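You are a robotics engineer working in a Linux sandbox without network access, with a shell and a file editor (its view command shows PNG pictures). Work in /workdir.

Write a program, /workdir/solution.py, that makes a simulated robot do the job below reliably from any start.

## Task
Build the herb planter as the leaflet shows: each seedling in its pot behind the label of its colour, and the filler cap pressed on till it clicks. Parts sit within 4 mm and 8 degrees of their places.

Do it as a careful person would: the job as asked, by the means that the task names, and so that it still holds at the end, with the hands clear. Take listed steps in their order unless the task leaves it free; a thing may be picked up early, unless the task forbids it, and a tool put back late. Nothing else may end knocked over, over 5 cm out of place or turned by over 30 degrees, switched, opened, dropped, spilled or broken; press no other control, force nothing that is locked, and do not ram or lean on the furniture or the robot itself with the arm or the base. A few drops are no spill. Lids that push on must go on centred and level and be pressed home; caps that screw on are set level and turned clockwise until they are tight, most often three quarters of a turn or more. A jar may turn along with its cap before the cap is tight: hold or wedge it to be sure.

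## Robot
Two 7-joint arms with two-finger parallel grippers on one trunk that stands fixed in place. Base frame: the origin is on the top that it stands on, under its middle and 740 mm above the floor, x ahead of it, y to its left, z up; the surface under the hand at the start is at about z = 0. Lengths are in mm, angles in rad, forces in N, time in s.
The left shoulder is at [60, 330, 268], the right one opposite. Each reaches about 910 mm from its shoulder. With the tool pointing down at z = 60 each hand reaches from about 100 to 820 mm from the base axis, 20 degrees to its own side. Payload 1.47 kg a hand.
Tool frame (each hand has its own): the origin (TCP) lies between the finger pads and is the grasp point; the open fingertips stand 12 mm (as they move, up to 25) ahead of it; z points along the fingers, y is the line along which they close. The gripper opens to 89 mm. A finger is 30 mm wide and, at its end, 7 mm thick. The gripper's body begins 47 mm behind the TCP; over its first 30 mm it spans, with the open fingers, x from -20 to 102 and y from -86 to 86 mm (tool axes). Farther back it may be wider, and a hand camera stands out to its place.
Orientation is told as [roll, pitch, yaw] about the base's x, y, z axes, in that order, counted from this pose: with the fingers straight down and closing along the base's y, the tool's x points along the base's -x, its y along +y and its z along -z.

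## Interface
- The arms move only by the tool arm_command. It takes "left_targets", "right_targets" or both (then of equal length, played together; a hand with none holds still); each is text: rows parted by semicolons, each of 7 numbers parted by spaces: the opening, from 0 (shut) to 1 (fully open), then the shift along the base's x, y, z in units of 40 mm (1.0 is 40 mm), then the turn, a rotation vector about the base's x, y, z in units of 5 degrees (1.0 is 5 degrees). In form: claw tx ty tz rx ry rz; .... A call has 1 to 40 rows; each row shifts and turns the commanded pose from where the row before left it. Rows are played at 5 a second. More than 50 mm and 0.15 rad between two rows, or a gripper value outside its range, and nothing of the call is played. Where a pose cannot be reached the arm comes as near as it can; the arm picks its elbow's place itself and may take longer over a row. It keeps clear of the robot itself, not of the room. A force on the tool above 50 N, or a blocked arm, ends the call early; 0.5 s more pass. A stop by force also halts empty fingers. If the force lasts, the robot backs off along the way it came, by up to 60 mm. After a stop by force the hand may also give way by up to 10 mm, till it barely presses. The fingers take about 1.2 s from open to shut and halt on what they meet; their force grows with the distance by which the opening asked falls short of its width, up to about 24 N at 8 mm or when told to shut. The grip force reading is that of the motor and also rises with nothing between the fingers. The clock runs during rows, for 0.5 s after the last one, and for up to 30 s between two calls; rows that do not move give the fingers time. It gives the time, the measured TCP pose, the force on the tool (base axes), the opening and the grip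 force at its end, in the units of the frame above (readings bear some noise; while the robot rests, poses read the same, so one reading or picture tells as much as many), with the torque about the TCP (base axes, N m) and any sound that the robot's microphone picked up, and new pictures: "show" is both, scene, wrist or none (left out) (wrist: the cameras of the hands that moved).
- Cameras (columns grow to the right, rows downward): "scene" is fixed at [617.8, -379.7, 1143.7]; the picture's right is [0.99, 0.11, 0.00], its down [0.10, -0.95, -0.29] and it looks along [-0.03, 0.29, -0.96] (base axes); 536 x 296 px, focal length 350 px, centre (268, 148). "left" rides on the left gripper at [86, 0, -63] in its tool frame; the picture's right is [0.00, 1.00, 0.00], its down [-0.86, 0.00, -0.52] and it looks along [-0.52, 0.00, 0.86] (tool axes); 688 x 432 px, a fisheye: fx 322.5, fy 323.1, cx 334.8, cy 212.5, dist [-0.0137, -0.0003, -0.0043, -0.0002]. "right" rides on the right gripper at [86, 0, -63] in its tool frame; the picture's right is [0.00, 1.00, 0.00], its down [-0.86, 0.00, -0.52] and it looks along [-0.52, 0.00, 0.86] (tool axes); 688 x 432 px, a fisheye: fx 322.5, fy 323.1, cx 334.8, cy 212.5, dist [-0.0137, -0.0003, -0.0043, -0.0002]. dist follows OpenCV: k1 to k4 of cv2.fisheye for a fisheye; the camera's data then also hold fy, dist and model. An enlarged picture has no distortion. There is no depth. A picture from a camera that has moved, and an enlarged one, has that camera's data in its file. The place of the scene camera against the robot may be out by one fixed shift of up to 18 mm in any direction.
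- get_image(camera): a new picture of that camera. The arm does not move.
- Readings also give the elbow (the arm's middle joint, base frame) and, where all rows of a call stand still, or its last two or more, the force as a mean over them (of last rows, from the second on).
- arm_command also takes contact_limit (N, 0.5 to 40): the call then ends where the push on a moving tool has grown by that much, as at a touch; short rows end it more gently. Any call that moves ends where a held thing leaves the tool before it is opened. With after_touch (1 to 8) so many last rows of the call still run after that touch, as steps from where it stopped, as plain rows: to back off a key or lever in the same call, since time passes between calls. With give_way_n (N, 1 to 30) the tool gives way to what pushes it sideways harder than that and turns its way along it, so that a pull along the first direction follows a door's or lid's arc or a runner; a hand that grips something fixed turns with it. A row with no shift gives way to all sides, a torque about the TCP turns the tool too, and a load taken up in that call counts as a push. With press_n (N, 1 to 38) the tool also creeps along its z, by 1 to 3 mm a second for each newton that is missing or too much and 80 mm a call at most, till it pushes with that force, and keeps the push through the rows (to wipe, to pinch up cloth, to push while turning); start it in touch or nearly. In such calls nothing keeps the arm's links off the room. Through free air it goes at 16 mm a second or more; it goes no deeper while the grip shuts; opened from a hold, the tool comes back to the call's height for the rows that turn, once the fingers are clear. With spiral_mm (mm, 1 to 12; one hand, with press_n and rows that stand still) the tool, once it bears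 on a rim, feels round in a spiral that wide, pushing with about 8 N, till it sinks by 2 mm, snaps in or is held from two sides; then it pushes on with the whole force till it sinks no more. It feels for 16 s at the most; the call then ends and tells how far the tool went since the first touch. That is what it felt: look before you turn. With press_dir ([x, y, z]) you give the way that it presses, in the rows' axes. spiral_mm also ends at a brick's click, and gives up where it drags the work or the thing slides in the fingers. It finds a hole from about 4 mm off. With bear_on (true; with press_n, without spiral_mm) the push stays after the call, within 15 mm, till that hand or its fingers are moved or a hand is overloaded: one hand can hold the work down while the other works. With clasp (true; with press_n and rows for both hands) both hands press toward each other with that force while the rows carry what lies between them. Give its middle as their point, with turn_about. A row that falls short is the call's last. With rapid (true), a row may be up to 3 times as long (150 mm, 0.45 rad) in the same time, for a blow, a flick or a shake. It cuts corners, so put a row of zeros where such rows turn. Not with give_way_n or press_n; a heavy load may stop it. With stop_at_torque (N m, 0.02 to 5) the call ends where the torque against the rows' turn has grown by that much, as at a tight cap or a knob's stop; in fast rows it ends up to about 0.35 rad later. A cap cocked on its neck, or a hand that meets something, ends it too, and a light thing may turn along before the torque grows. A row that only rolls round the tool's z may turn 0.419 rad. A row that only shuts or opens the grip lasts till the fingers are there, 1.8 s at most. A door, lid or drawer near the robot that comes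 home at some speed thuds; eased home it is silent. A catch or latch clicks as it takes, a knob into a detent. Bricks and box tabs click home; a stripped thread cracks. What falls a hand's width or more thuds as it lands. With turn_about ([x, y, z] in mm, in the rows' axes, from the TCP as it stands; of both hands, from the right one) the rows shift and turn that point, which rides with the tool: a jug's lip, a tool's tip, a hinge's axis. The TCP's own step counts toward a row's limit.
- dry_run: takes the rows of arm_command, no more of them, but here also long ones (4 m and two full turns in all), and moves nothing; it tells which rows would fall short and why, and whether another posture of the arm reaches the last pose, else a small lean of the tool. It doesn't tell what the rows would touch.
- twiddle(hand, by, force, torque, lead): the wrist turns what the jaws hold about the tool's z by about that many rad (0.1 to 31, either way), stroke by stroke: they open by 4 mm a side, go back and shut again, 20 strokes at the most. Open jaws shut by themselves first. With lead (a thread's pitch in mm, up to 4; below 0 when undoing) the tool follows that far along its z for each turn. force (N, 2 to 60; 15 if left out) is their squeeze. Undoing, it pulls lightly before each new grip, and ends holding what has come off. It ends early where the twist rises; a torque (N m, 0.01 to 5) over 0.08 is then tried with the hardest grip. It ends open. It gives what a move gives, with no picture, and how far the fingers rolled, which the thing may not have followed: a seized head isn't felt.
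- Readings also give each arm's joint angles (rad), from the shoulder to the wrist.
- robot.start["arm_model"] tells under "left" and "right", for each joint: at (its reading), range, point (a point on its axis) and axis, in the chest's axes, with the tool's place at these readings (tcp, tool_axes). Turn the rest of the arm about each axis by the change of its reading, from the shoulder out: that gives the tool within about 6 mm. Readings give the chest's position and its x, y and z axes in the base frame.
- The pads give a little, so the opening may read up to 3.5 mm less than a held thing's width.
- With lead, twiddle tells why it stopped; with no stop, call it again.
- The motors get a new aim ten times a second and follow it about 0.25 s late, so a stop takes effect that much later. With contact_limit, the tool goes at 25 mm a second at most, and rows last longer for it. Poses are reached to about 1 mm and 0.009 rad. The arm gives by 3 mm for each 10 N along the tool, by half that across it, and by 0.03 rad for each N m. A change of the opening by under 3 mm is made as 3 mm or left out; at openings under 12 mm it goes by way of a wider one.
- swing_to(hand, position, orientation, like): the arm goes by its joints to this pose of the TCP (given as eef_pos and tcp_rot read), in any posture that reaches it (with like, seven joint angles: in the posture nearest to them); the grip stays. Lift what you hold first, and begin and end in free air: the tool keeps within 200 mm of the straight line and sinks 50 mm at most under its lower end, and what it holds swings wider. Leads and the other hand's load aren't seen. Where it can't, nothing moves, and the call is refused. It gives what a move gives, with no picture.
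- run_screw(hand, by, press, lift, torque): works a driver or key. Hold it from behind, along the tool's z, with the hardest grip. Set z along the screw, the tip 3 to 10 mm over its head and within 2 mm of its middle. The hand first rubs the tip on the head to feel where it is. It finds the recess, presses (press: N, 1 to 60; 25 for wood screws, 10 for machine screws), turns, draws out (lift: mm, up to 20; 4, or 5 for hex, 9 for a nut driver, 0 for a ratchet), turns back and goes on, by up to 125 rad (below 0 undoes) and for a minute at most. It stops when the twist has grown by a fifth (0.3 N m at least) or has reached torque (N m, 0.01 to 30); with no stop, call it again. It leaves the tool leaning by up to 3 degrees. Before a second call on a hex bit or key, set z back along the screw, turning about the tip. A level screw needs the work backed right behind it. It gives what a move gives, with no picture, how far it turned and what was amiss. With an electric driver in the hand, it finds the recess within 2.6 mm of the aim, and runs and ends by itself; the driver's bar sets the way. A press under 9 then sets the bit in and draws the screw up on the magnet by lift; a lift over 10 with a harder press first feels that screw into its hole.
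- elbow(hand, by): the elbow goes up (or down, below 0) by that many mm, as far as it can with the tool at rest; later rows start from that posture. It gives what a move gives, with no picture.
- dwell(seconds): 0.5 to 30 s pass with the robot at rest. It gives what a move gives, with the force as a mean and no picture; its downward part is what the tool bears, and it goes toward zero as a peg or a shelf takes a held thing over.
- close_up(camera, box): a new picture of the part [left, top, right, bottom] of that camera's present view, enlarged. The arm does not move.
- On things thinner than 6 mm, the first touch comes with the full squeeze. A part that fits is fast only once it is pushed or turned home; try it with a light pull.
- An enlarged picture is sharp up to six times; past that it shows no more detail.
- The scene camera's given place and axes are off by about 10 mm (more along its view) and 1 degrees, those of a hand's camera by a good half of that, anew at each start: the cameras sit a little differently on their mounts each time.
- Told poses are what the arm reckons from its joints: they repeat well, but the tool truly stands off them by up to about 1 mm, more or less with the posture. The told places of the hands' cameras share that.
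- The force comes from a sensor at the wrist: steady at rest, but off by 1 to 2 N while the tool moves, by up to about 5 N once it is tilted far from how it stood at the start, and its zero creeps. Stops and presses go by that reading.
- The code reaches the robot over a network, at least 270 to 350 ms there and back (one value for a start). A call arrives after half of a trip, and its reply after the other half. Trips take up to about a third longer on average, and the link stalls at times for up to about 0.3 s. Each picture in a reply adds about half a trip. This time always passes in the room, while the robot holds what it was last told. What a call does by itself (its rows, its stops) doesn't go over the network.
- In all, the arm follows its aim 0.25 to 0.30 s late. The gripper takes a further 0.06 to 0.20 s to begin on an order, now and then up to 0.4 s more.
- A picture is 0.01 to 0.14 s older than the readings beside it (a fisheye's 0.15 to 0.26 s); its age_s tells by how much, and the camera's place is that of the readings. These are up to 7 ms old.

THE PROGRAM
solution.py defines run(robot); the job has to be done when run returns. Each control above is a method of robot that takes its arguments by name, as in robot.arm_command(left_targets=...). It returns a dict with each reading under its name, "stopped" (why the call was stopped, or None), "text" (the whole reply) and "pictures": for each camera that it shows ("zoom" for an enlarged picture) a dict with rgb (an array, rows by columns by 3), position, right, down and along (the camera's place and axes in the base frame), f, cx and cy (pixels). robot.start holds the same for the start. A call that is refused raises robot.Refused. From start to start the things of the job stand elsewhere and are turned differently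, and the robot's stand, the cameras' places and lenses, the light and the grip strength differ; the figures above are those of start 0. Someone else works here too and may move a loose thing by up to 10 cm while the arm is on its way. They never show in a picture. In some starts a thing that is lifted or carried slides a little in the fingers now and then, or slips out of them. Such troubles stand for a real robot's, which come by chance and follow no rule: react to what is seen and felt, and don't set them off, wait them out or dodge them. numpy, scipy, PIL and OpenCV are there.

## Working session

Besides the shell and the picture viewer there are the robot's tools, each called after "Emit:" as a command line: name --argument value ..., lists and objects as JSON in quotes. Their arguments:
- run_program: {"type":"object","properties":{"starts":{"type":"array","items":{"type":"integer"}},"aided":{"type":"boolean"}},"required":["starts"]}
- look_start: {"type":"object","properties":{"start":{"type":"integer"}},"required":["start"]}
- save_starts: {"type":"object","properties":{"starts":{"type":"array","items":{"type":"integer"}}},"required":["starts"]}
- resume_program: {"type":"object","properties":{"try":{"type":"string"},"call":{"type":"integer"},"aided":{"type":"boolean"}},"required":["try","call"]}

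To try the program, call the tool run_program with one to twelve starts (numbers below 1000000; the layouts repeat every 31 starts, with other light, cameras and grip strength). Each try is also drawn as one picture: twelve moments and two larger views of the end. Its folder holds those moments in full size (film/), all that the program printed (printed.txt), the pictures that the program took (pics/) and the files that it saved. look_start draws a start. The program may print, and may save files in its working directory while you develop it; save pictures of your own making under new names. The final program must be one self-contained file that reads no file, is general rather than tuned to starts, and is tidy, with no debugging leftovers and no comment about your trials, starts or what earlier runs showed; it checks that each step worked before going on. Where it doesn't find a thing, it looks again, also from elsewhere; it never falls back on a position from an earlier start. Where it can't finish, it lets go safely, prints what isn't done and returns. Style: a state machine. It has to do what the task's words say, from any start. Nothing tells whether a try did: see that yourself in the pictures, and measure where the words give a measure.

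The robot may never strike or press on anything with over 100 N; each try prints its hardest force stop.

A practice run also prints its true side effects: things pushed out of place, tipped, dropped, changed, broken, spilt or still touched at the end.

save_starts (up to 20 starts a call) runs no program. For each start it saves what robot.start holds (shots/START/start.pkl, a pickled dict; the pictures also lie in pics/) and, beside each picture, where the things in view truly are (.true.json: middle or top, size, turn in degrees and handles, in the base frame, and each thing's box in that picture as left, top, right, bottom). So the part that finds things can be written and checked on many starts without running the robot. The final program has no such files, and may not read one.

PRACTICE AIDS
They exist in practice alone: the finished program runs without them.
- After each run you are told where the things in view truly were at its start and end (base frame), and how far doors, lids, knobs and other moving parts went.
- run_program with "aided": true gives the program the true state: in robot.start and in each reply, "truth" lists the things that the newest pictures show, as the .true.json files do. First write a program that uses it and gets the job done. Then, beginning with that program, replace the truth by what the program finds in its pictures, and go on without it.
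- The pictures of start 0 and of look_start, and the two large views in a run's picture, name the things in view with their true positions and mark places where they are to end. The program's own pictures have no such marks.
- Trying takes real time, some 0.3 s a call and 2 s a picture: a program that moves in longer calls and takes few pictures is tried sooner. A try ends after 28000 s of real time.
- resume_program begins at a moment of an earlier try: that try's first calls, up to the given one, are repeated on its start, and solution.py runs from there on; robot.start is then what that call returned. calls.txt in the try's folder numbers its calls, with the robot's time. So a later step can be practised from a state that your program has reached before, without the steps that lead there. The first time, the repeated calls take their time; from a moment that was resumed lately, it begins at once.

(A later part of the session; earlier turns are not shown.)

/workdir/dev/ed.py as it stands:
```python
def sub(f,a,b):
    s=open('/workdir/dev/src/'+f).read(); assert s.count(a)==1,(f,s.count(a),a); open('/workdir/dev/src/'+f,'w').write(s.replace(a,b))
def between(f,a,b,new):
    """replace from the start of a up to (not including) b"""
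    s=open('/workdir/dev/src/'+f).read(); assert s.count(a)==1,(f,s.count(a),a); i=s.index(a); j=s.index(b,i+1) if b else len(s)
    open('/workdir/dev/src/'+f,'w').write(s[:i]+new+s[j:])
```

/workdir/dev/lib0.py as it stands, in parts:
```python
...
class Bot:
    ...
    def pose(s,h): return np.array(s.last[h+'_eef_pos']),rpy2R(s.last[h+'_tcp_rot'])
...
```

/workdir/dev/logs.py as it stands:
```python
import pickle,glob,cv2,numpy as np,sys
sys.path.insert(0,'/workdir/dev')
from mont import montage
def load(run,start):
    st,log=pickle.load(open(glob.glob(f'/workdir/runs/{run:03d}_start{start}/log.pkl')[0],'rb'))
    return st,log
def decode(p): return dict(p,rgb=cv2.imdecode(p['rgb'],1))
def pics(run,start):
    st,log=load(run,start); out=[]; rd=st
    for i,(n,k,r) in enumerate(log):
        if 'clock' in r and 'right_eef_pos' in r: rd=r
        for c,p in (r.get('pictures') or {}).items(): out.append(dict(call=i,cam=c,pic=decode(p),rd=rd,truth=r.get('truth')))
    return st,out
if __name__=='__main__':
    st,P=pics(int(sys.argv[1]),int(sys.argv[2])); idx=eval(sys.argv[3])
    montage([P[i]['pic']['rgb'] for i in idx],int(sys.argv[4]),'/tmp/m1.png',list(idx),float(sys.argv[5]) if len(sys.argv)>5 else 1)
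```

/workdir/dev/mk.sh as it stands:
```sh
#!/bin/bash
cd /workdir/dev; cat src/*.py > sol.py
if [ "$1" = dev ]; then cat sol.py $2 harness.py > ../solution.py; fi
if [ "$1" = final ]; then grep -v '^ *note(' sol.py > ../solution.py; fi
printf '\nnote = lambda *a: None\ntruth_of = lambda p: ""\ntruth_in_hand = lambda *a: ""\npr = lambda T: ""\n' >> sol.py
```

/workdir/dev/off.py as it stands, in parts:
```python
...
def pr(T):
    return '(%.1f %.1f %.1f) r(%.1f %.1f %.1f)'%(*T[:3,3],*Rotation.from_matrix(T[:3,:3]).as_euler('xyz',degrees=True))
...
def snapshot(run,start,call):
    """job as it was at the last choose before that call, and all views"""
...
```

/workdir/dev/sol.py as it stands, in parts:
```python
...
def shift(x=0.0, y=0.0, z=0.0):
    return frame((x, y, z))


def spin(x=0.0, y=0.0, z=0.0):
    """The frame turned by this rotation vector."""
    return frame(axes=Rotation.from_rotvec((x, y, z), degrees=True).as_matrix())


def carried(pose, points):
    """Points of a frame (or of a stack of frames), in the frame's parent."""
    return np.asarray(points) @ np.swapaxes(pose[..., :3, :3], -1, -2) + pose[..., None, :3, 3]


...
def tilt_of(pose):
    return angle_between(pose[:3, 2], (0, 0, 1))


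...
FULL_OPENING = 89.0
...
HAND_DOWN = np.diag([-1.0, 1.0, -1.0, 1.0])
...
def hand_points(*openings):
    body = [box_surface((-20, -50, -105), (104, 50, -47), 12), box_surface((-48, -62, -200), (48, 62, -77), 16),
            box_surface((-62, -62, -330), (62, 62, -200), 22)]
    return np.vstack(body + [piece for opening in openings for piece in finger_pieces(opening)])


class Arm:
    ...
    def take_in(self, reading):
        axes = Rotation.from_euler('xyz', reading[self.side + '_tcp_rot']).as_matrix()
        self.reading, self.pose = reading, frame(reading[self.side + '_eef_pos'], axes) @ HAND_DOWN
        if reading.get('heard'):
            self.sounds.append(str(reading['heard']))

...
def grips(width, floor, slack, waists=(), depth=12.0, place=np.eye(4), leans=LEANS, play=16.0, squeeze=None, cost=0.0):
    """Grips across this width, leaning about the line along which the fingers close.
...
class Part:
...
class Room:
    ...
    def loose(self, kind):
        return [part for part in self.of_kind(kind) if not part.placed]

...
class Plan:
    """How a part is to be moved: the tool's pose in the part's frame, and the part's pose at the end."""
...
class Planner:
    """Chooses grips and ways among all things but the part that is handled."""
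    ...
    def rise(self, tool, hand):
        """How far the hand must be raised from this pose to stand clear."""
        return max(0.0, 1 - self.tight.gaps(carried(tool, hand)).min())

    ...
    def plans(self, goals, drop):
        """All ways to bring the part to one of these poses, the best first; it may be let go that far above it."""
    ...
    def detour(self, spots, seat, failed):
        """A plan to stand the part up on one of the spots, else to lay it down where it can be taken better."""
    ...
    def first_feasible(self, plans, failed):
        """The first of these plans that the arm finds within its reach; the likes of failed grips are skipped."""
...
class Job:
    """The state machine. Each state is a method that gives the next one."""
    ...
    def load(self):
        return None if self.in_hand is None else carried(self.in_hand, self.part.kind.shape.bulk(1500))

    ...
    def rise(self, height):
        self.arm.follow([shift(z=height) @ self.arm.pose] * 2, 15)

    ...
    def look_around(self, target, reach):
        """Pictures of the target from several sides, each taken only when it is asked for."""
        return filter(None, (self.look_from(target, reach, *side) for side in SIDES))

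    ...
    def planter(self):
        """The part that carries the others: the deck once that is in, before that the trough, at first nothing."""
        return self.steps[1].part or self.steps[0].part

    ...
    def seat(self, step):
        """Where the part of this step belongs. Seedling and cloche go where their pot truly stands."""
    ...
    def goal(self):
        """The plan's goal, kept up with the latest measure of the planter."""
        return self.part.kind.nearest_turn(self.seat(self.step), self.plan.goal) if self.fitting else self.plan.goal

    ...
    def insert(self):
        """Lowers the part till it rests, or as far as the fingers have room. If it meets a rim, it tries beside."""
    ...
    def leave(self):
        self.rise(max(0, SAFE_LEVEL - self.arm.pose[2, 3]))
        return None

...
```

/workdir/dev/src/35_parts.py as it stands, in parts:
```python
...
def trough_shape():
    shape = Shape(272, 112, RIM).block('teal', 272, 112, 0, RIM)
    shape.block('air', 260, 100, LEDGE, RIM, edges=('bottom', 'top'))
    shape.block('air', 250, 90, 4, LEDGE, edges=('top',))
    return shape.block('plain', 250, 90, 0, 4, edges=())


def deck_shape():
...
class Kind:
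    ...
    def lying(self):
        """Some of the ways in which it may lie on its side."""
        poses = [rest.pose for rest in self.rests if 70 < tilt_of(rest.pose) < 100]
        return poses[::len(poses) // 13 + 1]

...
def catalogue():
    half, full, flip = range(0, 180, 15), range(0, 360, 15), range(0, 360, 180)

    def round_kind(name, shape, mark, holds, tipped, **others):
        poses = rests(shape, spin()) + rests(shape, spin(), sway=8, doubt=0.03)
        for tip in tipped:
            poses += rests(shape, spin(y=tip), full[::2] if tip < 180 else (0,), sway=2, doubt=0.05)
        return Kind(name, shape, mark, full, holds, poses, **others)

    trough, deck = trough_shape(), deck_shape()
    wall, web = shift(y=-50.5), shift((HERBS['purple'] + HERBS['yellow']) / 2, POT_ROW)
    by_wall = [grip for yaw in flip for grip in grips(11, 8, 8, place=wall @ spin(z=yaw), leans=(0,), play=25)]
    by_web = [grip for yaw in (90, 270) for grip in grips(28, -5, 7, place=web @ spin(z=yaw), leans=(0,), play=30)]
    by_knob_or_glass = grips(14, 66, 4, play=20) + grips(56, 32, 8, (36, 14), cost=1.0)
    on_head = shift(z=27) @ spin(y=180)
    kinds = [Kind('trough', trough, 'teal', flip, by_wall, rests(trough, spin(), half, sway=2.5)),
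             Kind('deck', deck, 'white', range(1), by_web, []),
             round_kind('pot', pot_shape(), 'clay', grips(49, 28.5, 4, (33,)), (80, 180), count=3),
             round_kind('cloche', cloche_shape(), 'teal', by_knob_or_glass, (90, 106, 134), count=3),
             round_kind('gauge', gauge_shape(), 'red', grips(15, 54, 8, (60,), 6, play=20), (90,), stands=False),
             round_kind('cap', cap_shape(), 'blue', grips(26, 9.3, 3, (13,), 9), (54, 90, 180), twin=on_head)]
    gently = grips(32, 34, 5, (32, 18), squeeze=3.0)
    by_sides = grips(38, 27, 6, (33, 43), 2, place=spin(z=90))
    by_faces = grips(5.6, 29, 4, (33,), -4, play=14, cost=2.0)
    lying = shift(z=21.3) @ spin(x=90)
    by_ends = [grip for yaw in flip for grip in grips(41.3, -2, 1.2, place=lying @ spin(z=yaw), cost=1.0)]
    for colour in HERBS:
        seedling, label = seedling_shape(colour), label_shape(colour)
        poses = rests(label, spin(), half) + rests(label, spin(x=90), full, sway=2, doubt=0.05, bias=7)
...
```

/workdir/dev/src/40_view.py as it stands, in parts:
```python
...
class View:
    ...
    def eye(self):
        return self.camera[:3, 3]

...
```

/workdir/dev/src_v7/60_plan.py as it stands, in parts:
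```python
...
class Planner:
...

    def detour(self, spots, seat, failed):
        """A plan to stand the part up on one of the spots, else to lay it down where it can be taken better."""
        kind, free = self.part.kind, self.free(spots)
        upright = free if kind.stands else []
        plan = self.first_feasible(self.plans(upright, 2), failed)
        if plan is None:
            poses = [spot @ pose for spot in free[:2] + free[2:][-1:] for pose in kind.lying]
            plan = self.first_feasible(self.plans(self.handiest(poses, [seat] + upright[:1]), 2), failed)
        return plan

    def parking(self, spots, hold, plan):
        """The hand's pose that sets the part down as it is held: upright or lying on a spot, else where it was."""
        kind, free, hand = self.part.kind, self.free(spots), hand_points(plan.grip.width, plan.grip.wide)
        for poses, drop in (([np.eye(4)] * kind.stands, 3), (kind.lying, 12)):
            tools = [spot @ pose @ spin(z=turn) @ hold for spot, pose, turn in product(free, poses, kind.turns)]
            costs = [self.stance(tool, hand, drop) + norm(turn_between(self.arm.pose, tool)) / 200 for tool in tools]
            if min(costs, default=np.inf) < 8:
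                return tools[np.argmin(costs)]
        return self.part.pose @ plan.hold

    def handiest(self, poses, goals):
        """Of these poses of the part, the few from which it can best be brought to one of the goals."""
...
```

```bash
cd /workdir/dev; sed -n 150,175p ../runs/035_start60/calls.txt | cut -c1-200; cat ../runs/035_start60/printed.txt | head -20; grep -n "> choose" ../runs/039_start60/trace.txt | head -12;  grep -n "> choose" ../runs/039_start55/trace.txt | tail -5; cat src/20_arm.py
```

```text
150 289.3 s arm_command
151 289.6 s get_image
152 291.4 s arm_command
153 291.7 s get_image
154 295.8 s arm_command
155 297.4 s arm_command
156 297.8 s get_image
157 299.6 s arm_command
158 299.9 s get_image
159 301.8 s arm_command
160 306.3 s arm_command
161 307.9 s arm_command
162 310.1 s arm_command
163 310.4 s get_image
164 311.5 s dry_run
165 315.3 s arm_command
166 315.6 s get_image
167 317.9 s arm_command
168 318.2 s get_image
169 320.1 s arm_command
170 323.1 s arm_command
171 325.2 s arm_command
172 325.5 s get_image
173 327.3 s arm_command
174 327.6 s get_image
175 330.3 s arm_command
The green seedling is set down for a new grip.
The green seedling does not sit as it should.
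The purple seedling has slipped from the fingers.
The purple seedling does not sit as it should.
The purple seedling has slipped from the fingers.
The purple seedling does not sit as it should.
The purple seedling has slipped from the fingers.
The purple seedling does not sit as it should.
The purple seedling has slipped from the fingers.
The purple seedling does not sit as it should.
The purple seedling has slipped from the fingers.
The purple seedling does not sit as it should.
The purple seedling is set down for a new grip.
The purple seedling does not sit as it should.
The purple seedling is set down for a new grip.
The purple seedling is set down for a new grip.
The purple seedling has slipped from the fingers.
The purple seedling does not sit as it should.
Cannot go on: the purple seedling will not go into its place
Not done: purple seedling, yellow seedling, cloche, cloche, cloche, green label, purple label, yellow label, gauge, cap, the cap's click
23:[ 41   76s p11] > choose
56:[ 64  142s p18] > choose
96:[ 90  184s p25] > choose
104:[ 95  194s p27] > choose
140:[117  230s p34] > choose
146:[120  237s p35] > choose
182:[142  274s p42] > choose
218:[164  309s p49] > choose
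225:[171  326s p51] > choose
261:[193  364s p58] > choose
297:[214  400s p65] > choose
333:[235  437s p72] > choose
547:[375  712s p116] > choose
583:[396  751s p123] > choose
625:[421  792s p130] > choose
631:[429  812s p130] > choose
642:[436  827s p132] > choose

# ---------------------------------------------------------------------------------------------------- the arms

FULL_OPENING = 89.0
WRIST_BEHIND_TCP = 270.0
HAND_DOWN = np.diag([-1.0, 1.0, -1.0, 1.0])
CAMERA_MOUNT = shift(86, 0, -63) @ spin(y=-31.14) @ spin(z=90)


def tool_pose(position, yaw, lean=0.0):
    """The hand pointing down, turned by yaw; a positive lean lowers its camera."""
    return frame(position) @ spin(z=yaw) @ spin(y=-lean) @ HAND_DOWN


def aimed_at(target, reach, yaw, lean):
    """The pose of the hand from which its camera looks at the target from that far."""
    camera = tool_pose((0, 0, 0), yaw, lean) @ CAMERA_MOUNT
    return tool_pose(np.array(target) - reach * camera[:3, 2] - camera[:3, 3], yaw, lean)


def fingertip(opening):
    """How far the fingertips stand ahead of the TCP."""
    return np.interp(opening, (0, 15, 30, 45, 60, 89), (24.6, 25.3, 25.0, 23.5, 21.2, 12.4))


def finger_pieces(opening):
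    """Pads, ribs and links of both fingers, as point sets in the tool frame."""
    tip, half = fingertip(opening), opening / 2
    one = [box_surface((-16, half, tip - 40), (16, half + 7, tip), 4),
           box_surface((-8, half + 7, tip - 40), (8, half + 12, tip - 8), 5),
           box_surface((-16, half, -50), (16, half + 26, tip - 40), 8),
           box_surface((-16, 0, -77), (16, half + 43, -42), 10)]
    return one + [piece * (1, -1, 1) for piece in one]


def hand_points(*openings):
    body = [box_surface((-20, -50, -105), (104, 50, -47), 12), box_surface((-48, -62, -200), (48, 62, -77), 16),
            box_surface((-62, -62, -330), (62, 62, -200), 22)]
    return np.vstack(body + [piece for opening in openings for piece in finger_pieces(opening)])


class Arm:
    """One arm with its gripper and wrist camera."""

    def __init__(self, robot, side):
        self.robot, self.side, self.sounds = robot, side, []
        self.slipped = False  # whether a move has ended because the held thing left the fingers
        self.take_in(robot.start)
        chest = frame(robot.start['chest position'], np.array(robot.start['chest axes']).T)
        self.shoulder = carried(chest, robot.start['arm_model'][side]['point'])[1]
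        self.asked = min(self.width, FULL_OPENING)
        self.mount_error, self.white_balance = np.eye(4), np.ones(3)

    def take_in(self, reading):
        axes = Rotation.from_euler('xyz', reading[self.side + '_tcp_rot']).as_matrix()
        self.reading, self.pose = reading, frame(reading[self.side + '_eef_pos'], axes) @ HAND_DOWN
        if reading.get('heard'):
            self.sounds.append(str(reading['heard']))

    @property
    def width(self):
        return self.reading[self.side + '_gripper_width']

    @property
    def squeeze(self):
        return self.reading[self.side + '_grip_force']

    def posture(self, pose):
        """The wrist's distance and bearing from the shoulder, and the tool's twist (0 to 360) against that bearing."""
        wrist = pose[:3, 3] - WRIST_BEHIND_TCP * pose[:3, 2] - self.shoulder
        bearing = np.degrees(np.arctan2(wrist[1], wrist[0]))
        return norm(wrist), bearing, (yaw_of(pose @ HAND_DOWN) - bearing) % 360

    def strain(self, pose):
        """0 for a comfortable pose, growing toward the ends of the arm's reach and the wrist's roll."""
        reach, _, twist = self.posture(pose)
        if not (215 < reach < 712 and 14 < twist < 346):
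            return np.inf
        return max(0, reach - 660) / 15 + max(0, 300 - reach) / 30 + (abs(twist - 180) / 150) ** 4

    def track(self, start, goal):
        """Poses on the straight way from start to goal, with the wrist rolling the way round that it can."""
        ends = []
        for pose in (start, goal):
            yaw = sum(self.posture(pose)[1:])
            ends.append(np.r_[pose[:3, 3], yaw, turn_between(HAND_DOWN, spin(z=-yaw) @ pose)])
        change = ends[1] - ends[0]
        count = int(max(norm(change[:3]) / 30, (abs(change[3]) + norm(change[4:])) / 7)) + 2
        return [frame(e[:3]) @ spin(z=e[3]) @ spin(*e[4:]) @ HAND_DOWN for e in np.linspace(*ends, count)]

    def rows(self, poses, step=40.0, turn_step=8.0):
        """Rows of arm_command through these poses; a repeated pose gives a row that stands still."""
        rows = []
        for start, goal in zip(poses, poses[1:]):
            move, turn = goal[:3, 3] - start[:3, 3], turn_between(start, goal)
            count = int(max(norm(move) / step, norm(turn) / turn_step)) + 1
            row = np.r_[self.asked / FULL_OPENING, move / count / 40, turn / count / 5]
            rows += [' '.join(f'{value:.5f}' for value in row)] * count
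        return rows

    def play(self, rows, **options):
        """Plays the rows; tells why they were stopped, or None."""
        for first in range(0, len(rows), 40):
            targets = {self.side + '_targets': '; '.join(rows[first:first + 40])}
            self.take_in(self.robot.arm_command(**targets, **options))
            if self.reading['stopped']:
                self.slipped |= 'left the tool' in self.reading['stopped']
                return self.reading['stopped']
        return None

    def follow(self, poses, step=40.0, **options):
        return self.play(self.rows([self.pose, *poses], step), **options)

    def set_opening(self, opening):
        self.asked = float(np.clip(opening, 0, FULL_OPENING))
        self.follow([self.pose] * 2)

    def can_follow(self, poses):
        """Whether the arm can go through these poses from where it is."""
        poses = [self.pose, *poses]
        sparse = poses[::len(poses) // 36 + 1] + poses[-1:]
        try:
            reply = self.robot.dry_run(**{self.side + '_targets': '; '.join(self.rows(sparse, 1000, 170))})
        except self.robot.Refused:
            return False
        return 'every row is in reach' in reply['text']

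    def swing_to(self, pose, swivel=0.0):
        """Goes by the joints to this pose, elbow up and wrist in the middle of its roll; swivel turns the shoulder."""
        _, bearing, twist = self.posture(pose)
        sign = 1 if self.side == 'right' else -1
        like = np.radians([sign * bearing + swivel, 0, -swivel, 100, 0, 80, sign * (180 - twist)])
        orientation = Rotation.from_matrix((pose @ HAND_DOWN)[:3, :3]).as_euler('xyz')
        self.take_in(self.robot.swing_to(hand=self.side, position=pose[:3, 3].tolist(),
                                         orientation=orientation.tolist(), like=like.tolist()))

    def push_down(self, force, **options):
        self.follow([self.pose] * 5, press_n=force, press_dir=[0, 0, -1], **options)

    def picture(self):
        return self.robot.get_image(camera=self.side)['pictures'][self.side]
```

```bash
cd /workdir/dev; cat > mkgraft.py <<'E'
# mkgraft.py RUN START SNAPCALL CALL ["extra"] : resume another try of the same start with the map of this dev run
from off import *
import base64,os
run,start,call,at=map(int,sys.argv[1:5]); S=pickle.load(open(f'/workdir/runs/{run:03d}_start{start}/snaps.pkl','rb'))
d=pickle.loads(zlib.decompress(S[call]))
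extra='''
FIRST = 'resync'
def _resync(self):
    self.arm.take_in(self.robot.dwell(seconds=0.5)); self.arm.asked = FULL_OPENING
    self.plan = Plan(self.part.kind.grips[0], np.eye(4), np.eye(4), 0)
    self.rise(30)
    any(map(self.track_planter, self.look_around(self.planter().middle, 330)))
    any(map(self.track_planter, self.look_around(self.planter().middle, 260)))
    return self.choose
Job.resync = _resync
'''
open('/tmp/x_res.py','w').write(f"\nSNAP = ({at}, {base64.b64encode(zlib.compress(pickle.dumps(d)))!r})\n{extra}\n{sys.argv[5] if len(sys.argv)>5 else ''}\n")
os.system('/workdir/dev/mk.sh dev /tmp/x_res.py')
E
python3 mkgraft.py 39 55 396 383; sed -n 583,600p ../runs/039_start55/trace.txt | cut -c1-170
```

```text
[396  751s p123] > choose
[397  751s p123] plan cap [782. -66.  20.] cost 2.0 w 26 take (776.4 -71.6 48.9) r(0.1 30.0 -135.0) leave (531.7 -297.6 90.3) r(-0.2 30.0 -105.1) 35
[397  751s p123] > approach
[400  758s p124] free (781.3 -67.1 10.9) r(-1.6 2.2 -0.0) 0.88 flat [(10, np.float64(0.87))]
[400  758s p124] way up 1.02
[400  758s p124] look (781.7 -66.9 9.8) r(-0.0 0.0 0.0) E0.86 C0.91 
[402  761s p125] free (781.2 -67.0 9.8) r(-0.8 1.1 -0.0) 0.79 flat [(10, np.float64(0.79))]
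[402  761s p125] way up 1.01
[402  761s p125] look (781.5 -66.8 9.8) r(-0.0 0.0 0.0) E0.73 C0.93 
[402  761s p125] free (781.2 -67.1 9.8) r(-1.0 1.5 -0.0) 0.84 flat [(10, np.float64(0.84))]
[402  761s p125] way up 1.0
[402  761s p125] both (781.5 -66.8 9.8) r(-0.0 0.0 0.0)
[402  761s p125] > grasp
[404  765s p125] descend 23.7 left 0.2 F [-0.8 -0.2  1.9]  None
[406  768s p125] shut 25.6 25.5 F [-0.7 -0.2  2.1] off [-0.1  -1.12 -0.09]
[407  768s p126] held (0.1 0.2 -0.0) r(-0.1 0.1 -0.0) E0.67 C0.90 
[407  768s p126] > lift
[409  771s p127] feel 25.6 25.7 
```

Emit:
resume_program --try "035_start55" --call 383

```text
start 55: the program ran to its end; ended at 1689 s after 357 calls; force stops 0; side effects: none; picture: runs/040_start55/film.png
truly, at the start (base frame, mm): glazed trough middle [406.0, -166.0, 34.0], turned -58.0 degrees; planter deck middle [438.0, 50.0, 32.0], turned -1.0 degrees; clay herb pot middle [234.0, 84.0, 30.0], turned -1.0 degrees; sweet basil seedling middle [627.0, -19.0, 44.0], turned -1.0 degrees; sweet basil label middle [697.0, -115.0, 31.0], turned -1.0 degrees; herb cloche middle [144.0, 97.0, 50.0], turned 126.0 degrees; clay herb pot middle [232.0, -11.0, 30.0], turned -1.0 degrees; red perilla seedling middle [625.0, -114.0, 44.0], turned -1.0 degrees; red perilla label middle [701.0, 75.0, 31.0], turned -1.0 degrees; herb cloche middle [122.0, -8.0, 50.0], turned -1.0 degrees; clay herb pot middle [230.0, -106.0, 30.0], turned -1.0 degrees; golden marjoram seedling middle [629.0, 76.0, 44.0], turned -1.0 degrees; golden marjoram label middle [699.0, -20.0, 31.0], turned -1.0 degrees; herb cloche middle [120.0, -103.0, 50.0], turned -1.0 degrees; water gauge middle [773.0, 28.0, 48.0], turned -1.0 degrees; filler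 cap middle [782.0, -68.0, 20.0], turned 81.0 degrees
truly, at the end (base frame, mm): glazed trough middle [425.0, -269.0, 25.0], turned 0.0 degrees; planter deck middle [424.0, -269.0, 52.0], turned 0.0 degrees; clay herb pot middle [400.0, -255.0, 42.0], turned 11.0 degrees; sweet basil seedling middle [329.0, -254.0, 60.0], turned -40.0 degrees; sweet basil label middle [329.0, -306.0, 69.0], turned 0.0 degrees; herb cloche middle [329.0, -254.0, 88.0], turned 127.0 degrees; clay herb pot middle [330.0, -255.0, 42.0], turned -9.0 degrees; red perilla seedling middle [400.0, -255.0, 60.0], turned -1.0 degrees; red perilla label middle [399.0, -306.0, 69.0], turned 0.0 degrees; herb cloche middle [401.0, -255.0, 88.0], turned -4.0 degrees; clay herb pot middle [468.0, -254.0, 42.0], turned 31.0 degrees; golden marjoram seedling middle [468.0, -254.0, 60.0], turned 2.0 degrees; golden marjoram label middle [469.0, -305.0, 69.0], turned 0.0 degrees; herb cloche middle [469.0, -254.0, 88.0], turned 0.0 degrees; water gauge middle [528.0, -243.0, 58.0], turned -17.0 degrees; filler cap middle [721.0, -273.0, 10.0], turned -78.0 degrees
Cannot go on: the cap will not go into its place
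Not done: cap, the cap's click
calls 357 clock 1688.8 cpu 144 MB 327 limits [(-1, -1), (-1, -1), (-1, -1)]
```

```bash
cd /workdir/dev; grep -vE "feel|still|free|planter|descend|in hand|> (align|insert|lift|carry|grasp|release|approach)|miss|held|both" ../runs/040_start55/trace.txt | cut -c1-190 | head -150
```

```text
[383    0s p0] > _resync
[392  739s p2] > choose
[393  739s p2] plan cap [782. -66.  20.] cost 2.0 w 26 take (776.4 -71.6 48.9) r(0.1 30.0 -135.0) leave (526.3 -296.9 90.0) r(-0.1 30.1 -105.2) 35
[396  748s p3] look (780.3 -63.9 9.7) r(-0.0 -0.0 0.0) E0.06 C0.00 
[396  748s p3] search cap 1 1 []
[396  748s p3] > choose
[396  748s p3] > search
[403  762s p5] way up 1.37
[403  762s p5] way up 1.36
[403  762s p5] way up 1.37
[403  762s p5] patch cap [ 688.79 -204.28   13.  ] 0.56
[403  762s p5] search cap 1 2 [(array([ 687., -205.,    9.]), 180, np.float64(0.79))]
[403  762s p5] > choose
[403  762s p5] > look_closer
[410  781s p7] way up 1.23
[410  781s p7] closer (687.0 -205.4 18.6) r(180.0 0.0 -180.0) E0.75 C0.77 
[410  781s p7] > make_room
[410  781s p7] shove 125.23522468135354 [-1.    0.01  0.01] [42] None
[410  781s p7] > push_clear
[411  781s p7] nudge [ 687.02 -205.44    9.14] ('(686.9 -180.2 36.1) r(0.0 0.0 180.0)', array([  0., -60.]))
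[415  800s p7] nudged [ 0.48 -1.31  1.2 ] [-0.2 -0.1  0.5] None
[416  803s p7] > choose
[416  803s p7] > search
[425  822s p10] way up 1.3
[425  822s p10] way up 1.31
[425  822s p10] way up 1.3
[425  822s p10] patch cap [ 687.5  -254.75   13.  ] 0.82
[425  822s p10] patch cap [ 690.5  -263.75   37.  ] 0.09
[425  822s p10] search cap 1 3 [(array([ 688., -255.,    9.]), 180, np.float64(0.78))]
[425  822s p10] > choose
[425  822s p10] > look_closer
[432  840s p12] way up 1.22
[432  840s p12] closer (687.7 -255.3 18.6) r(-180.0 0.0 -180.0) E0.76 C0.76 
[432  840s p12] > make_room
[432  840s p12] shove 126.19958994297963 [-1.    0.01  0.01] [42] None
[432  840s p12] > push_clear
[433  840s p12] nudge [ 687.69 -255.3     9.13] ('(661.7 -240.5 26.1) r(0.0 0.0 -120.0)', array([ 51.96, -30.  ]))
[437  862s p12] nudged [-0.64  1.17 -0.1 ] [ 0.3 -0.2  0.5] None
[438  864s p12] > choose
[438  864s p12] > search
[448  886s p15] way up 1.34
[448  886s p15] way up 1.34
[448  886s p15] way up 1.32
[448  886s p15] patch cap [ 733.01 -284.13   13.  ] 0.85
[448  886s p15] patch cap [ 736.01 -284.13   40.  ] 0.15
[448  886s p15] patch cap [ 739.01 -284.13   67.  ] 0.11
[448  886s p15] patch cap [ 739.01 -284.13   94.  ] 0.08
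[448  886s p15] search cap 1 3 [(array([ 735., -283.,    9.]), 180, np.float64(0.75))]
[448  886s p15] > choose
[448  886s p15] > look_closer
[455  906s p17] way up 1.3
[455  906s p17] closer (734.2 -282.9 18.6) r(180.0 -0.0 180.0) E0.80 C0.75 
[455  906s p17] > make_room
[455  906s p17] shove 172.86401426294992 [-1.    0.01  0.01] [42] None
[455  906s p17] > push_clear
[456  906s p17] nudge [ 734.19 -282.85    9.05] ('(766.8 -290.7 30.6) r(0.0 25.0 180.0)', array([-57.96,  15.53]))
[460  926s p17] nudged [-1.12 -0.95  0.44] [ 0.  -0.3  1.1] None
[461  928s p17] > choose
[461  928s p17] > search
[470  948s p20] way up 1.32
[470  948s p20] way up 1.29
[470  948s p20] way up 1.31
[470  948s p20] patch cap [ 687.11 -283.27   13.  ] 0.83
[470  948s p20] patch cap [ 690.11 -292.27   37.  ] 0.07
[470  948s p20] search cap 1 3 [(array([ 688., -283.,    9.]), 180, np.float64(0.73))]
[470  948s p20] > choose
[470  948s p20] > look_closer
[477  965s p22] way up 1.26
[477  965s p22] closer (688.3 -283.1 18.8) r(-180.0 0.0 -180.0) E0.75 C0.76 
[477  965s p22] > make_room
[477  965s p22] shove 127.02412885537808 [-1.    0.01  0.01] [42] None
[477  965s p22] > push_clear
[478  965s p22] nudge [ 688.35 -283.08    9.3 ] ('(657.9 -291.5 26.2) r(0.0 0.0 120.0)', array([57.96, 15.53]))
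[482  981s p22] nudged [-23.74  -6.06   1.75] [-0.6  0.2  1.4] stopped in row 14 (right hand): the force on the tool changed by as much as was asked; the commanded pose now lies on the row's
[483  984s p22] > choose
[483  984s p22] > search
[492 1001s p25] way up 1.3
[492 1001s p25] way up 1.31
[492 1001s p25] way up 1.31
[492 1001s p25] patch cap [ 716.56 -276.61   13.  ] 0.83
[492 1001s p25] patch cap [ 719.56 -285.61   37.  ] 0.07
[492 1001s p25] search cap 1 3 [(array([ 716., -276.,    9.]), 180, np.float64(0.75))]
[492 1001s p25] > choose
[492 1001s p25] > look_closer
[499 1018s p27] way up 1.29
[499 1018s p27] closer (716.4 -276.1 19.0) r(180.0 0.0 -180.0) E0.75 C0.74 
[499 1018s p27] > make_room
[499 1018s p27] shove 155.07457287610487 [-1.    0.01  0.01] [42] None
[499 1018s p27] > push_clear
[500 1018s p27] nudge [ 716.44 -276.1     9.45] ('(686.7 -276.3 26.3) r(0.0 0.0 -90.0)', array([60.,  0.]))
[504 1041s p27] nudged [-9.59 -1.01  1.5 ] [ 0.7 -0.3  3.4] stopped in row 20 (right hand): the force on the tool changed by as much as was asked; the commanded pose now lies on the row's li
[505 1043s p27] > choose
[505 1043s p27] > search
[515 1065s p30] way up 1.31
[515 1065s p30] way up 1.3
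[515 1065s p30] way up 1.3
[515 1065s p30] patch cap [ 760.85 -277.12   13.  ] 0.85
[515 1065s p30] patch cap [ 763.85 -277.12   40.  ] 0.15
[515 1065s p30] patch cap [ 763.85 -277.12   67.  ] 0.11
[515 1065s p30] patch cap [ 766.85 -277.12   94.  ] 0.07
[515 1065s p30] search cap 1 3 [(array([ 762., -275.,    9.]), 180, np.float64(0.76))]
[515 1065s p30] > choose
[515 1065s p30] > look_closer
[522 1084s p32] way up 1.48
[522 1084s p32] closer (761.5 -275.1 18.9) r(180.0 0.0 180.0) E0.77 C0.66 
[522 1084s p32] > make_room
[522 1084s p32] shove 200.1175546099903 [-1.    0.01  0.01] [42] None
[522 1084s p32] > push_clear
[523 1084s p32] nudge [ 761.49 -275.1     9.39] ('(793.5 -275.3 30.7) r(0.0 25.0 180.0)', array([-60.,   0.]))
[527 1103s p32] nudged [-0.39  0.78  0.8 ] [-0.1 -0.2  1.1] None
[528 1105s p32] > choose
[528 1105s p32] > search
[537 1125s p35] way up 1.31
[537 1125s p35] way up 1.31
[537 1125s p35] way up 1.3
[537 1125s p35] patch cap [ 713.1  -274.32   13.  ] 0.83
[537 1125s p35] patch cap [ 713.1  -283.32   37.  ] 0.09
[537 1125s p35] search cap 1 3 [(array([ 713., -275.,    9.]), 180, np.float64(0.73))]
[537 1125s p35] > choose
[537 1125s p35] > look_closer
[544 1142s p37] way up 1.24
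[544 1142s p37] closer (713.4 -275.0 18.8) r(180.0 0.0 -180.0) E0.75 C0.75 
[544 1142s p37] > make_room
[544 1142s p37] shove 151.99242965115616 [-1.    0.01  0.01] [42] None
[544 1142s p37] > push_clear
[545 1142s p37] nudge [ 713.36 -275.      9.3 ] ('(683.6 -275.2 26.2) r(0.0 0.0 -90.0)', array([60.,  0.]))
[549 1163s p37] nudged [-22.31  -0.02   1.85] [0.  0.1 2.7] stopped in row 15 (right hand): the force on the tool changed by as much as was asked; the commanded pose now lies on the row's li
[550 1165s p37] > choose
[550 1165s p37] > search
[560 1187s p40] way up 1.3
[560 1187s p40] way up 1.29
[560 1187s p40] way up 1.29
[560 1187s p40] patch cap [ 745.05 -275.02   13.  ] 0.84
[560 1187s p40] patch cap [ 748.05 -275.02   40.  ] 0.15
[560 1187s p40] patch cap [ 748.05 -275.02   67.  ] 0.11
[560 1187s p40] patch cap [ 751.05 -275.02   94.  ] 0.08
[560 1187s p40] search cap 1 3 [(array([ 745., -274.,    9.]), 179, np.float64(0.77))]
[560 1187s p40] > choose
[560 1187s p40] > look_closer
[567 1206s p42] way up 1.27
[567 1206s p42] closer (744.8 -274.5 18.7) r(-180.0 0.0 180.0) E0.75 C0.74 
[567 1206s p42] > make_room
[567 1206s p42] shove 183.44244701732998 [-1.    0.01  0.01] [42] None
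[567 1206s p42] > push_clear
[568 1206s p42] nudge [ 744.82 -274.48    9.16] ('(776.8 -274.7 30.6) r(0.0 25.0 180.0)', array([-60.,   0.]))
[572 1226s p42] nudged [-0.41  0.08  0.44] [-0.3  0.   1. ] None
[573 1229s p42] > choose
[573 1229s p42] > search
[582 1248s p45] way up 1.29
[582 1248s p45] way up 1.29
```

```bash
cd /workdir/dev; cat > t60.py <<'E'
from off import *
import sys
j,V=snapshot(39,55,396); j.arm.can_follow=lambda poses: True
S=pickle.load(open('/workdir/runs/039_start55/snaps.pkl','rb'))
def state(i):
    for k in sorted(S):
        d=pickle.loads(zlib.decompress(S[k]))
        n=next((n for n,s in enumerate(d['steps']) if s[0] is None),None)
        if n==i: break
    parts=[Part(j.kinds[n],*r) for n,*r in d['parts']]; a,b=d['n']; j.room.parts=parts[:a]; j.spots=d['spots']
    for t,(i2,*_) in zip(j.steps,d['steps']): t.part=None if i2 is None else parts[i2]
    j.step=j.steps[i]
for i in eval(sys.argv[1]):
    state(i); kind=j.step.kind; part=j.room.loose(kind)[0]
    tilts=sorted({round(tilt_of(r.pose)) for r in kind.rests})
    for tilt in tilts:
        rest=next(r for r in kind.rests if round(tilt_of(r.pose))==tilt)
        for place,yaw in (((430,-60,10),0),((687,-205,0),70),((330,-130,10),200),((520,60,10),130)):
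            part.pose=shift(*place)@spin(z=yaw)@rest.pose; chain=[]; t0=time.time()
            for n in range(5):
                P=Planner(j.arm,j.room,part); seat=j.seat(j.step)
                plan=P.first_feasible(P.plans([seat],np.clip(j.step.depth-4,0,9)),())
                direct=plan is not None; plan=plan or P.detour(j.spots,seat,())
                if not plan: chain.append('NONE'); break
                g=plan.grip; take=part.pose@plan.hold; leave=plan.goal@plan.hold
                chain.append('%s(c%.1f lean %d/%d rise %.1f/%.1f)'%('seat' if direct else 'to %d'%tilt_of(plan.goal),plan.cost,tilt_of(take@HAND_DOWN),tilt_of(leave@HAND_DOWN),P.rise(take,hand_points(g.width,g.wide)),P.rise(leave,hand_points(g.width,g.wide))))
                if direct: break
                part.pose=plan.goal
            print(kind.name,tilt,place,' '.join(chain),'%.0fs'%(time.time()-t0),flush=True)
E
./mk.sh; python3 t60.py "[2,15,5,8,11,14]"
```

```text
pot 0 (430, -60, 10) seat(c0.2 lean 0/0 rise 0.0/0.0) 0s
pot 0 (687, -205, 0) seat(c0.3 lean 0/0 rise 0.0/0.0) 0s
pot 0 (330, -130, 10) seat(c0.3 lean 0/0 rise 0.0/0.0) 0s
pot 0 (520, 60, 10) seat(c0.3 lean 0/0 rise 0.0/0.0) 0s
pot 80 (430, -60, 10) seat(c2.9 lean 34/44 rise 0.0/0.0) 0s
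pot 80 (687, -205, 0) NONE 0s
pot 80 (330, -130, 10) NONE 0s
pot 80 (520, 60, 10) seat(c2.8 lean 34/45 rise 0.0/0.0) 0s
pot 180 (430, -60, 10) NONE 0s
pot 180 (687, -205, 0) NONE 0s
pot 180 (330, -130, 10) NONE 0s
pot 180 (520, 60, 10) NONE 0s
cap 0 (430, -60, 10) seat(c0.1 lean 0/0 rise 0.0/0.0) 0s
cap 0 (687, -205, 0) seat(c0.0 lean 0/0 rise 0.0/0.0) 0s
cap 0 (330, -130, 10) seat(c0.1 lean 0/0 rise 0.0/0.0) 0s
cap 0 (520, 60, 10) seat(c0.1 lean 0/0 rise 0.0/0.0) 0s
cap 54 (430, -60, 10) seat(c2.0 lean 34/19 rise 0.0/0.0) 0s
cap 54 (687, -205, 0) seat(c3.0 lean 8/45 rise 0.0/0.2) 0s
cap 54 (330, -130, 10) seat(c2.3 lean 8/45 rise 0.0/0.2) 0s
cap 54 (520, 60, 10) seat(c1.9 lean 8/45 rise 0.0/0.2) 0s
cap 90 (430, -60, 10) NONE 5s
cap 90 (687, -205, 0) NONE 5s
cap 90 (330, -130, 10) NONE 5s
cap 90 (520, 60, 10) NONE 5s
cap 180 (430, -60, 10) NONE 5s
cap 180 (687, -205, 0) NONE 5s
cap 180 (330, -130, 10) NONE 5s
cap 180 (520, 60, 10) NONE 5s
green seedling 0 (430, -60, 10) seat(c0.6 lean 0/0 rise 0.0/2.4) 0s
green seedling 0 (687, -205, 0) seat(c0.6 lean 0/0 rise 0.0/2.4) 0s
green seedling 0 (330, -130, 10) seat(c0.6 lean 0/0 rise 0.0/2.4) 0s
green seedling 0 (520, 60, 10) seat(c0.6 lean 0/0 rise 0.0/2.4) 0s
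green seedling 90 (430, -60, 10) seat(c5.5 lean 44/44 rise 3.6/3.9) 0s
green seedling 90 (687, -205, 0) to 89(c1.1 lean 0/0 rise 0.0/0.0) to 0(c3.9 lean 44/45 rise 0.6/0.0) seat(c0.6 lean 0/0 rise 0.0/2.4) 7s
green seedling 90 (330, -130, 10) to 0(c13.9 lean 33/59 rise 4.4/0.0) seat(c0.6 lean 0/0 rise 0.0/2.4) 1s
green seedling 90 (520, 60, 10) seat(c4.5 lean 44/45 rise 3.6/3.9) 0s
cloche 0 (430, -60, 10) seat(c0.1 lean 0/0 rise 0.0/0.0) 1s
cloche 0 (687, -205, 0) seat(c0.1 lean 0/0 rise 0.0/0.0) 1s
cloche 0 (330, -130, 10) seat(c0.1 lean 0/0 rise 0.0/0.0) 1s
cloche 0 (520, 60, 10) seat(c0.1 lean 0/0 rise 0.0/0.0) 1s
cloche 90 (430, -60, 10) seat(c4.5 lean 44/44 rise 2.8/0.0) 0s
cloche 90 (687, -205, 0) seat(c12.7 lean 33/60 rise 0.0/0.0) 0s
cloche 90 (330, -130, 10) seat(c13.0 lean 33/59 rise 0.0/0.0) 0s
cloche 90 (520, 60, 10) seat(c3.1 lean 44/45 rise 0.0/0.0) 0s
cloche 106 (430, -60, 10) seat(c9.0 lean 46/59 rise 0.0/0.0) 0s
cloche 106 (687, -205, 0) seat(c19.2 lean 54/59 rise 5.1/0.0) 0s
cloche 106 (330, -130, 10) to 89(c3.2 lean 16/0 rise 0.0/0.0) seat(c2.9 lean 44/44 rise 0.0/0.0) 11s
cloche 106 (520, 60, 10) seat(c8.2 lean 60/45 rise 0.0/0.0) 0s
cloche 134 (430, -60, 10) to 89(c3.4 lean 44/0 rise 0.0/0.0) seat(c3.5 lean 44/44 rise 0.0/0.0) 11s
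cloche 134 (687, -205, 0) to 89(c4.6 lean 0/45 rise 0.0/0.0) seat(c3.3 lean 44/44 rise 0.0/0.0) 11s
cloche 134 (330, -130, 10) to 89(c5.5 lean 19/25 rise 0.0/0.0) seat(c2.8 lean 44/44 rise 0.0/0.0) 11s
cloche 134 (520, 60, 10) to 89(c3.4 lean 44/0 rise 0.0/0.0) seat(c3.1 lean 44/45 rise 0.0/0.0) 11s
green label 0 (430, -60, 10) seat(c0.9 lean 0/0 rise 0.0/0.0) 0s
green label 0 (687, -205, 0) seat(c0.7 lean 0/0 rise 0.0/0.0) 0s
green label 0 (330, -130, 10) seat(c1.1 lean 9/10 rise 0.0/0.0) 0s
green label 0 (520, 60, 10) seat(c1.2 lean 9/10 rise 0.0/0.0) 0s
green label 90 (430, -60, 10) seat(c4.6 lean 44/45 rise 1.7/0.0) 0s
green label 90 (687, -205, 0) to 89(c1.3 lean 0/0 rise 0.3/0.7) seat(c4.7 lean 44/45 rise 2.1/0.0) 2s
green label 90 (330, -130, 10) seat(c4.7 lean 44/45 rise 1.7/0.0) 0s
green label 90 (520, 60, 10) to 89(c1.7 lean 0/0 rise 0.3/0.7) seat(c4.7 lean 44/45 rise 2.1/0.0) 2s
gauge 0 (430, -60, 10) seat(c0.1 lean 0/0 rise 0.0/0.0) 0s
gauge 0 (687, -205, 0) seat(c0.1 lean 0/0 rise 0.0/0.0) 0s
gauge 0 (330, -130, 10) seat(c0.1 lean 0/0 rise 0.0/0.0) 0s
gauge 0 (520, 60, 10) seat(c0.1 lean 0/0 rise 0.0/0.0) 0s
gauge 90 (430, -60, 10) seat(c5.3 lean 44/44 rise 1.2/0.0) 0s
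gauge 90 (687, -205, 0) to 89(c3.5 lean 25/25 rise 1.4/1.0) seat(c4.6 lean 44/45 rise 1.6/0.0) 3s
gauge 90 (330, -130, 10) to 89(c1.5 lean 0/0 rise 0.0/0.2) seat(c4.6 lean 44/45 rise 1.6/0.0) 3s
gauge 90 (520, 60, 10) seat(c4.4 lean 44/45 rise 1.2/0.0) 0s
```

```bash
cd /workdir/dev; cat > /tmp/e.py <<'E'
from ed import *
sub('35_parts.py','''        poses = [rest.pose for rest in self.rests if 70 < tilt_of(rest.pose) < 100]
        return poses[::len(poses) // 13 + 1]''','''        poses = [rest.pose for rest in self.rests if 45 < tilt_of(rest.pose) < 100]
        return poses[::len(poses) // 25 + 1]''')
sub('35_parts.py','''    on_head = shift(z=27) @ spin(y=180)
''','''    by_rim = grips(49, 28.5, 4, (33,)) + grips(49, 3, 3, place=on_head(40), leans=(60, -60))
    by_disc = grips(26, 9.3, 3, (13,), 9) + grips(26, 2.5, 3, place=shift(2) @ on_head(19), leans=(60,))
''')
sub('35_parts.py',"grips(49, 28.5, 4, (33,)), (80, 180)","by_rim, (80, 180)")
sub('35_parts.py',"grips(26, 9.3, 3, (13,), 9), (54, 90, 180), twin=on_head)]","by_disc, (54, 90, 180), twin=on_head(27))]")
sub('35_parts.py','''    trough, deck = trough_shape(), deck_shape()
    wall''','''    def on_head(height):
        return shift(z=height) @ spin(y=180)

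    trough, deck = trough_shape(), deck_shape()
    wall''')
between('60_plan.py','    def detour(','    def parking(','''    def detour(self, spots, seat, failed):
        """A plan to stand the part up on one of the spots, else to lay it down where it can be taken better."""
        kind, free = self.part.kind, self.free(spots)
        upright = free if kind.stands else []
        lying = [spot @ pose for spot in free[:2] + free[2:][-1:] for pose in kind.lying]
        plan = self.first_feasible(self.plans(upright, 2), failed)
        plan = plan or self.first_feasible(self.plans(self.handiest(lying, [seat] + upright[:1]), 2), failed)
        if plan is None and tilt_of(self.part.pose) > 150:
            plan = self.first_feasible(self.plans(lying, 6), failed)
        return plan

''')
E
PYTHONPATH=. python3 /tmp/e.py; sed -n '/def detour/,/def handiest/p' src/60_plan.py; sed -i "s/j.step=j.steps\[i\]/j.step=j.steps[i]; j.spots=j.spots or [shift(230,-106,10)]/" t60.py; ./mk.sh; python3 t60.py "[2,15]"; python3 - <<'E'
import sys; sys.path.insert(0,'/workdir/dev')
from off import *
K=catalogue()
for k in K.values(): print(k.name,len(k.lying),len(k.grips))
for g in K['cap'].grips[-3:]+K['pot'].grips[-2:]:
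    print(pr(g.pose), carried(g.pose,[(-15,0,25),(15,0,25),(86,0,-63)]).round(1).tolist())
E
```

```text
    def detour(self, spots, seat, failed):
        """A plan to stand the part up on one of the spots, else to lay it down where it can be taken better."""
        kind, free = self.part.kind, self.free(spots)
        upright = free if kind.stands else []
        lying = [spot @ pose for spot in free[:2] + free[2:][-1:] for pose in kind.lying]
        plan = self.first_feasible(self.plans(upright, 2), failed)
        plan = plan or self.first_feasible(self.plans(self.handiest(lying, [seat] + upright[:1]), 2), failed)
        if plan is None and tilt_of(self.part.pose) > 150:
            plan = self.first_feasible(self.plans(lying, 6), failed)
        return plan

    def parking(self, spots, hold, plan):
        """The hand's pose that sets the part down as it is held: upright or lying on a spot, else where it was."""
        kind, free, hand = self.part.kind, self.free(spots), hand_points(plan.grip.width, plan.grip.wide)
        for poses, drop in (([np.eye(4)] * kind.stands, 3), (kind.lying, 12)):
            tools = [spot @ pose @ spin(z=turn) @ hold for spot, pose, turn in product(free, poses, kind.turns)]
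            costs = [self.stance(tool, hand, drop) + norm(turn_between(self.arm.pose, tool)) / 200 for tool in tools]
            if min(costs, default=np.inf) < 8:
                return tools[np.argmin(costs)]
        return self.part.pose @ plan.hold

    def handiest(self, poses, goals):
pot 0 (430, -60, 10) seat(c0.2 lean 0/0 rise 0.0/0.0) 0s
pot 0 (687, -205, 0) seat(c0.3 lean 0/0 rise 0.0/0.0) 0s
pot 0 (330, -130, 10) seat(c0.3 lean 0/0 rise 0.0/0.0) 0s
pot 0 (520, 60, 10) seat(c0.3 lean 0/0 rise 0.0/0.0) 0s
pot 80 (430, -60, 10) seat(c2.9 lean 34/44 rise 0.0/0.0) 0s
pot 80 (687, -205, 0) NONE 0s
pot 80 (330, -130, 10) NONE 0s
pot 80 (520, 60, 10) seat(c2.8 lean 34/45 rise 0.0/0.0) 0s
pot 180 (430, -60, 10) NONE 0s
pot 180 (687, -205, 0) NONE 0s
pot 180 (330, -130, 10) NONE 0s
pot 180 (520, 60, 10) NONE 0s
cap 0 (430, -60, 10) seat(c0.1 lean 0/0 rise 0.0/0.0) 0s
cap 0 (687, -205, 0) seat(c0.0 lean 0/0 rise 0.0/0.0) 0s
cap 0 (330, -130, 10) seat(c0.1 lean 0/0 rise 0.0/0.0) 0s
cap 0 (520, 60, 10) seat(c0.1 lean 0/0 rise 0.0/0.0) 0s
cap 54 (430, -60, 10) seat(c2.0 lean 34/19 rise 0.0/0.0) 0s
cap 54 (687, -205, 0) seat(c3.0 lean 8/45 rise 0.0/0.2) 0s
cap 54 (330, -130, 10) seat(c2.3 lean 8/45 rise 0.0/0.2) 0s
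cap 54 (520, 60, 10) seat(c1.9 lean 8/45 rise 0.0/0.2) 0s
cap 90 (430, -60, 10) to 53(c2.4 lean 29/5 rise 0.0/0.0) seat(c1.9 lean 23/29 rise 0.0/0.0) 10s
cap 90 (687, -205, 0) to 53(c7.1 lean 33/6 rise 4.1/0.0) seat(c1.9 lean 23/29 rise 0.0/0.0) 10s
cap 90 (330, -130, 10) to 54(c8.1 lean 33/6 rise 4.1/0.0) seat(c1.9 lean 23/30 rise 0.0/0.0) 10s
cap 90 (520, 60, 10) to 53(c2.2 lean 29/5 rise 0.0/0.0) seat(c1.9 lean 23/29 rise 0.0/0.0) 10s
cap 180 (430, -60, 10) NONE 12s
cap 180 (687, -205, 0) NONE 12s
cap 180 (330, -130, 10) NONE 12s
cap 180 (520, 60, 10) NONE 12s
trough 0 2
deck 0 2
pot 12 21
cloche 12 38
gauge 12 19
cap 24 20
green seedling 12 29
green label 24 66
purple seedling 12 29
purple label 24 66
yellow seedling 12 29
yellow label 24 66
(-18.6 0.0 3.0) r(0.0 45.0 0.0) [[-11.6, 0.0, 31.3], [9.7, 0.0, 10.1], [-2.4, 0.0, -102.3]]
(18.6 0.0 3.0) r(0.0 -45.0 0.0) [[-9.7, 0.0, 10.1], [11.6, 0.0, 31.3], [124.0, 0.0, 19.3]]
(15.1 0.0 -8.2) r(0.0 -60.0 0.0) [[-14.1, 0.0, -8.7], [0.9, 0.0, 17.3], [112.6, 0.0, 34.8]]
(11.2 0.0 13.4) r(0.0 -60.0 0.0) [[-18.0, 0.0, 12.9], [-3.0, 0.0, 38.9], [108.7, 0.0, 56.4]]
(-11.2 0.0 13.4) r(0.0 60.0 0.0) [[3.0, 0.0, 38.9], [18.0, 0.0, 12.9], [-22.7, 0.0, -92.5]]
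```

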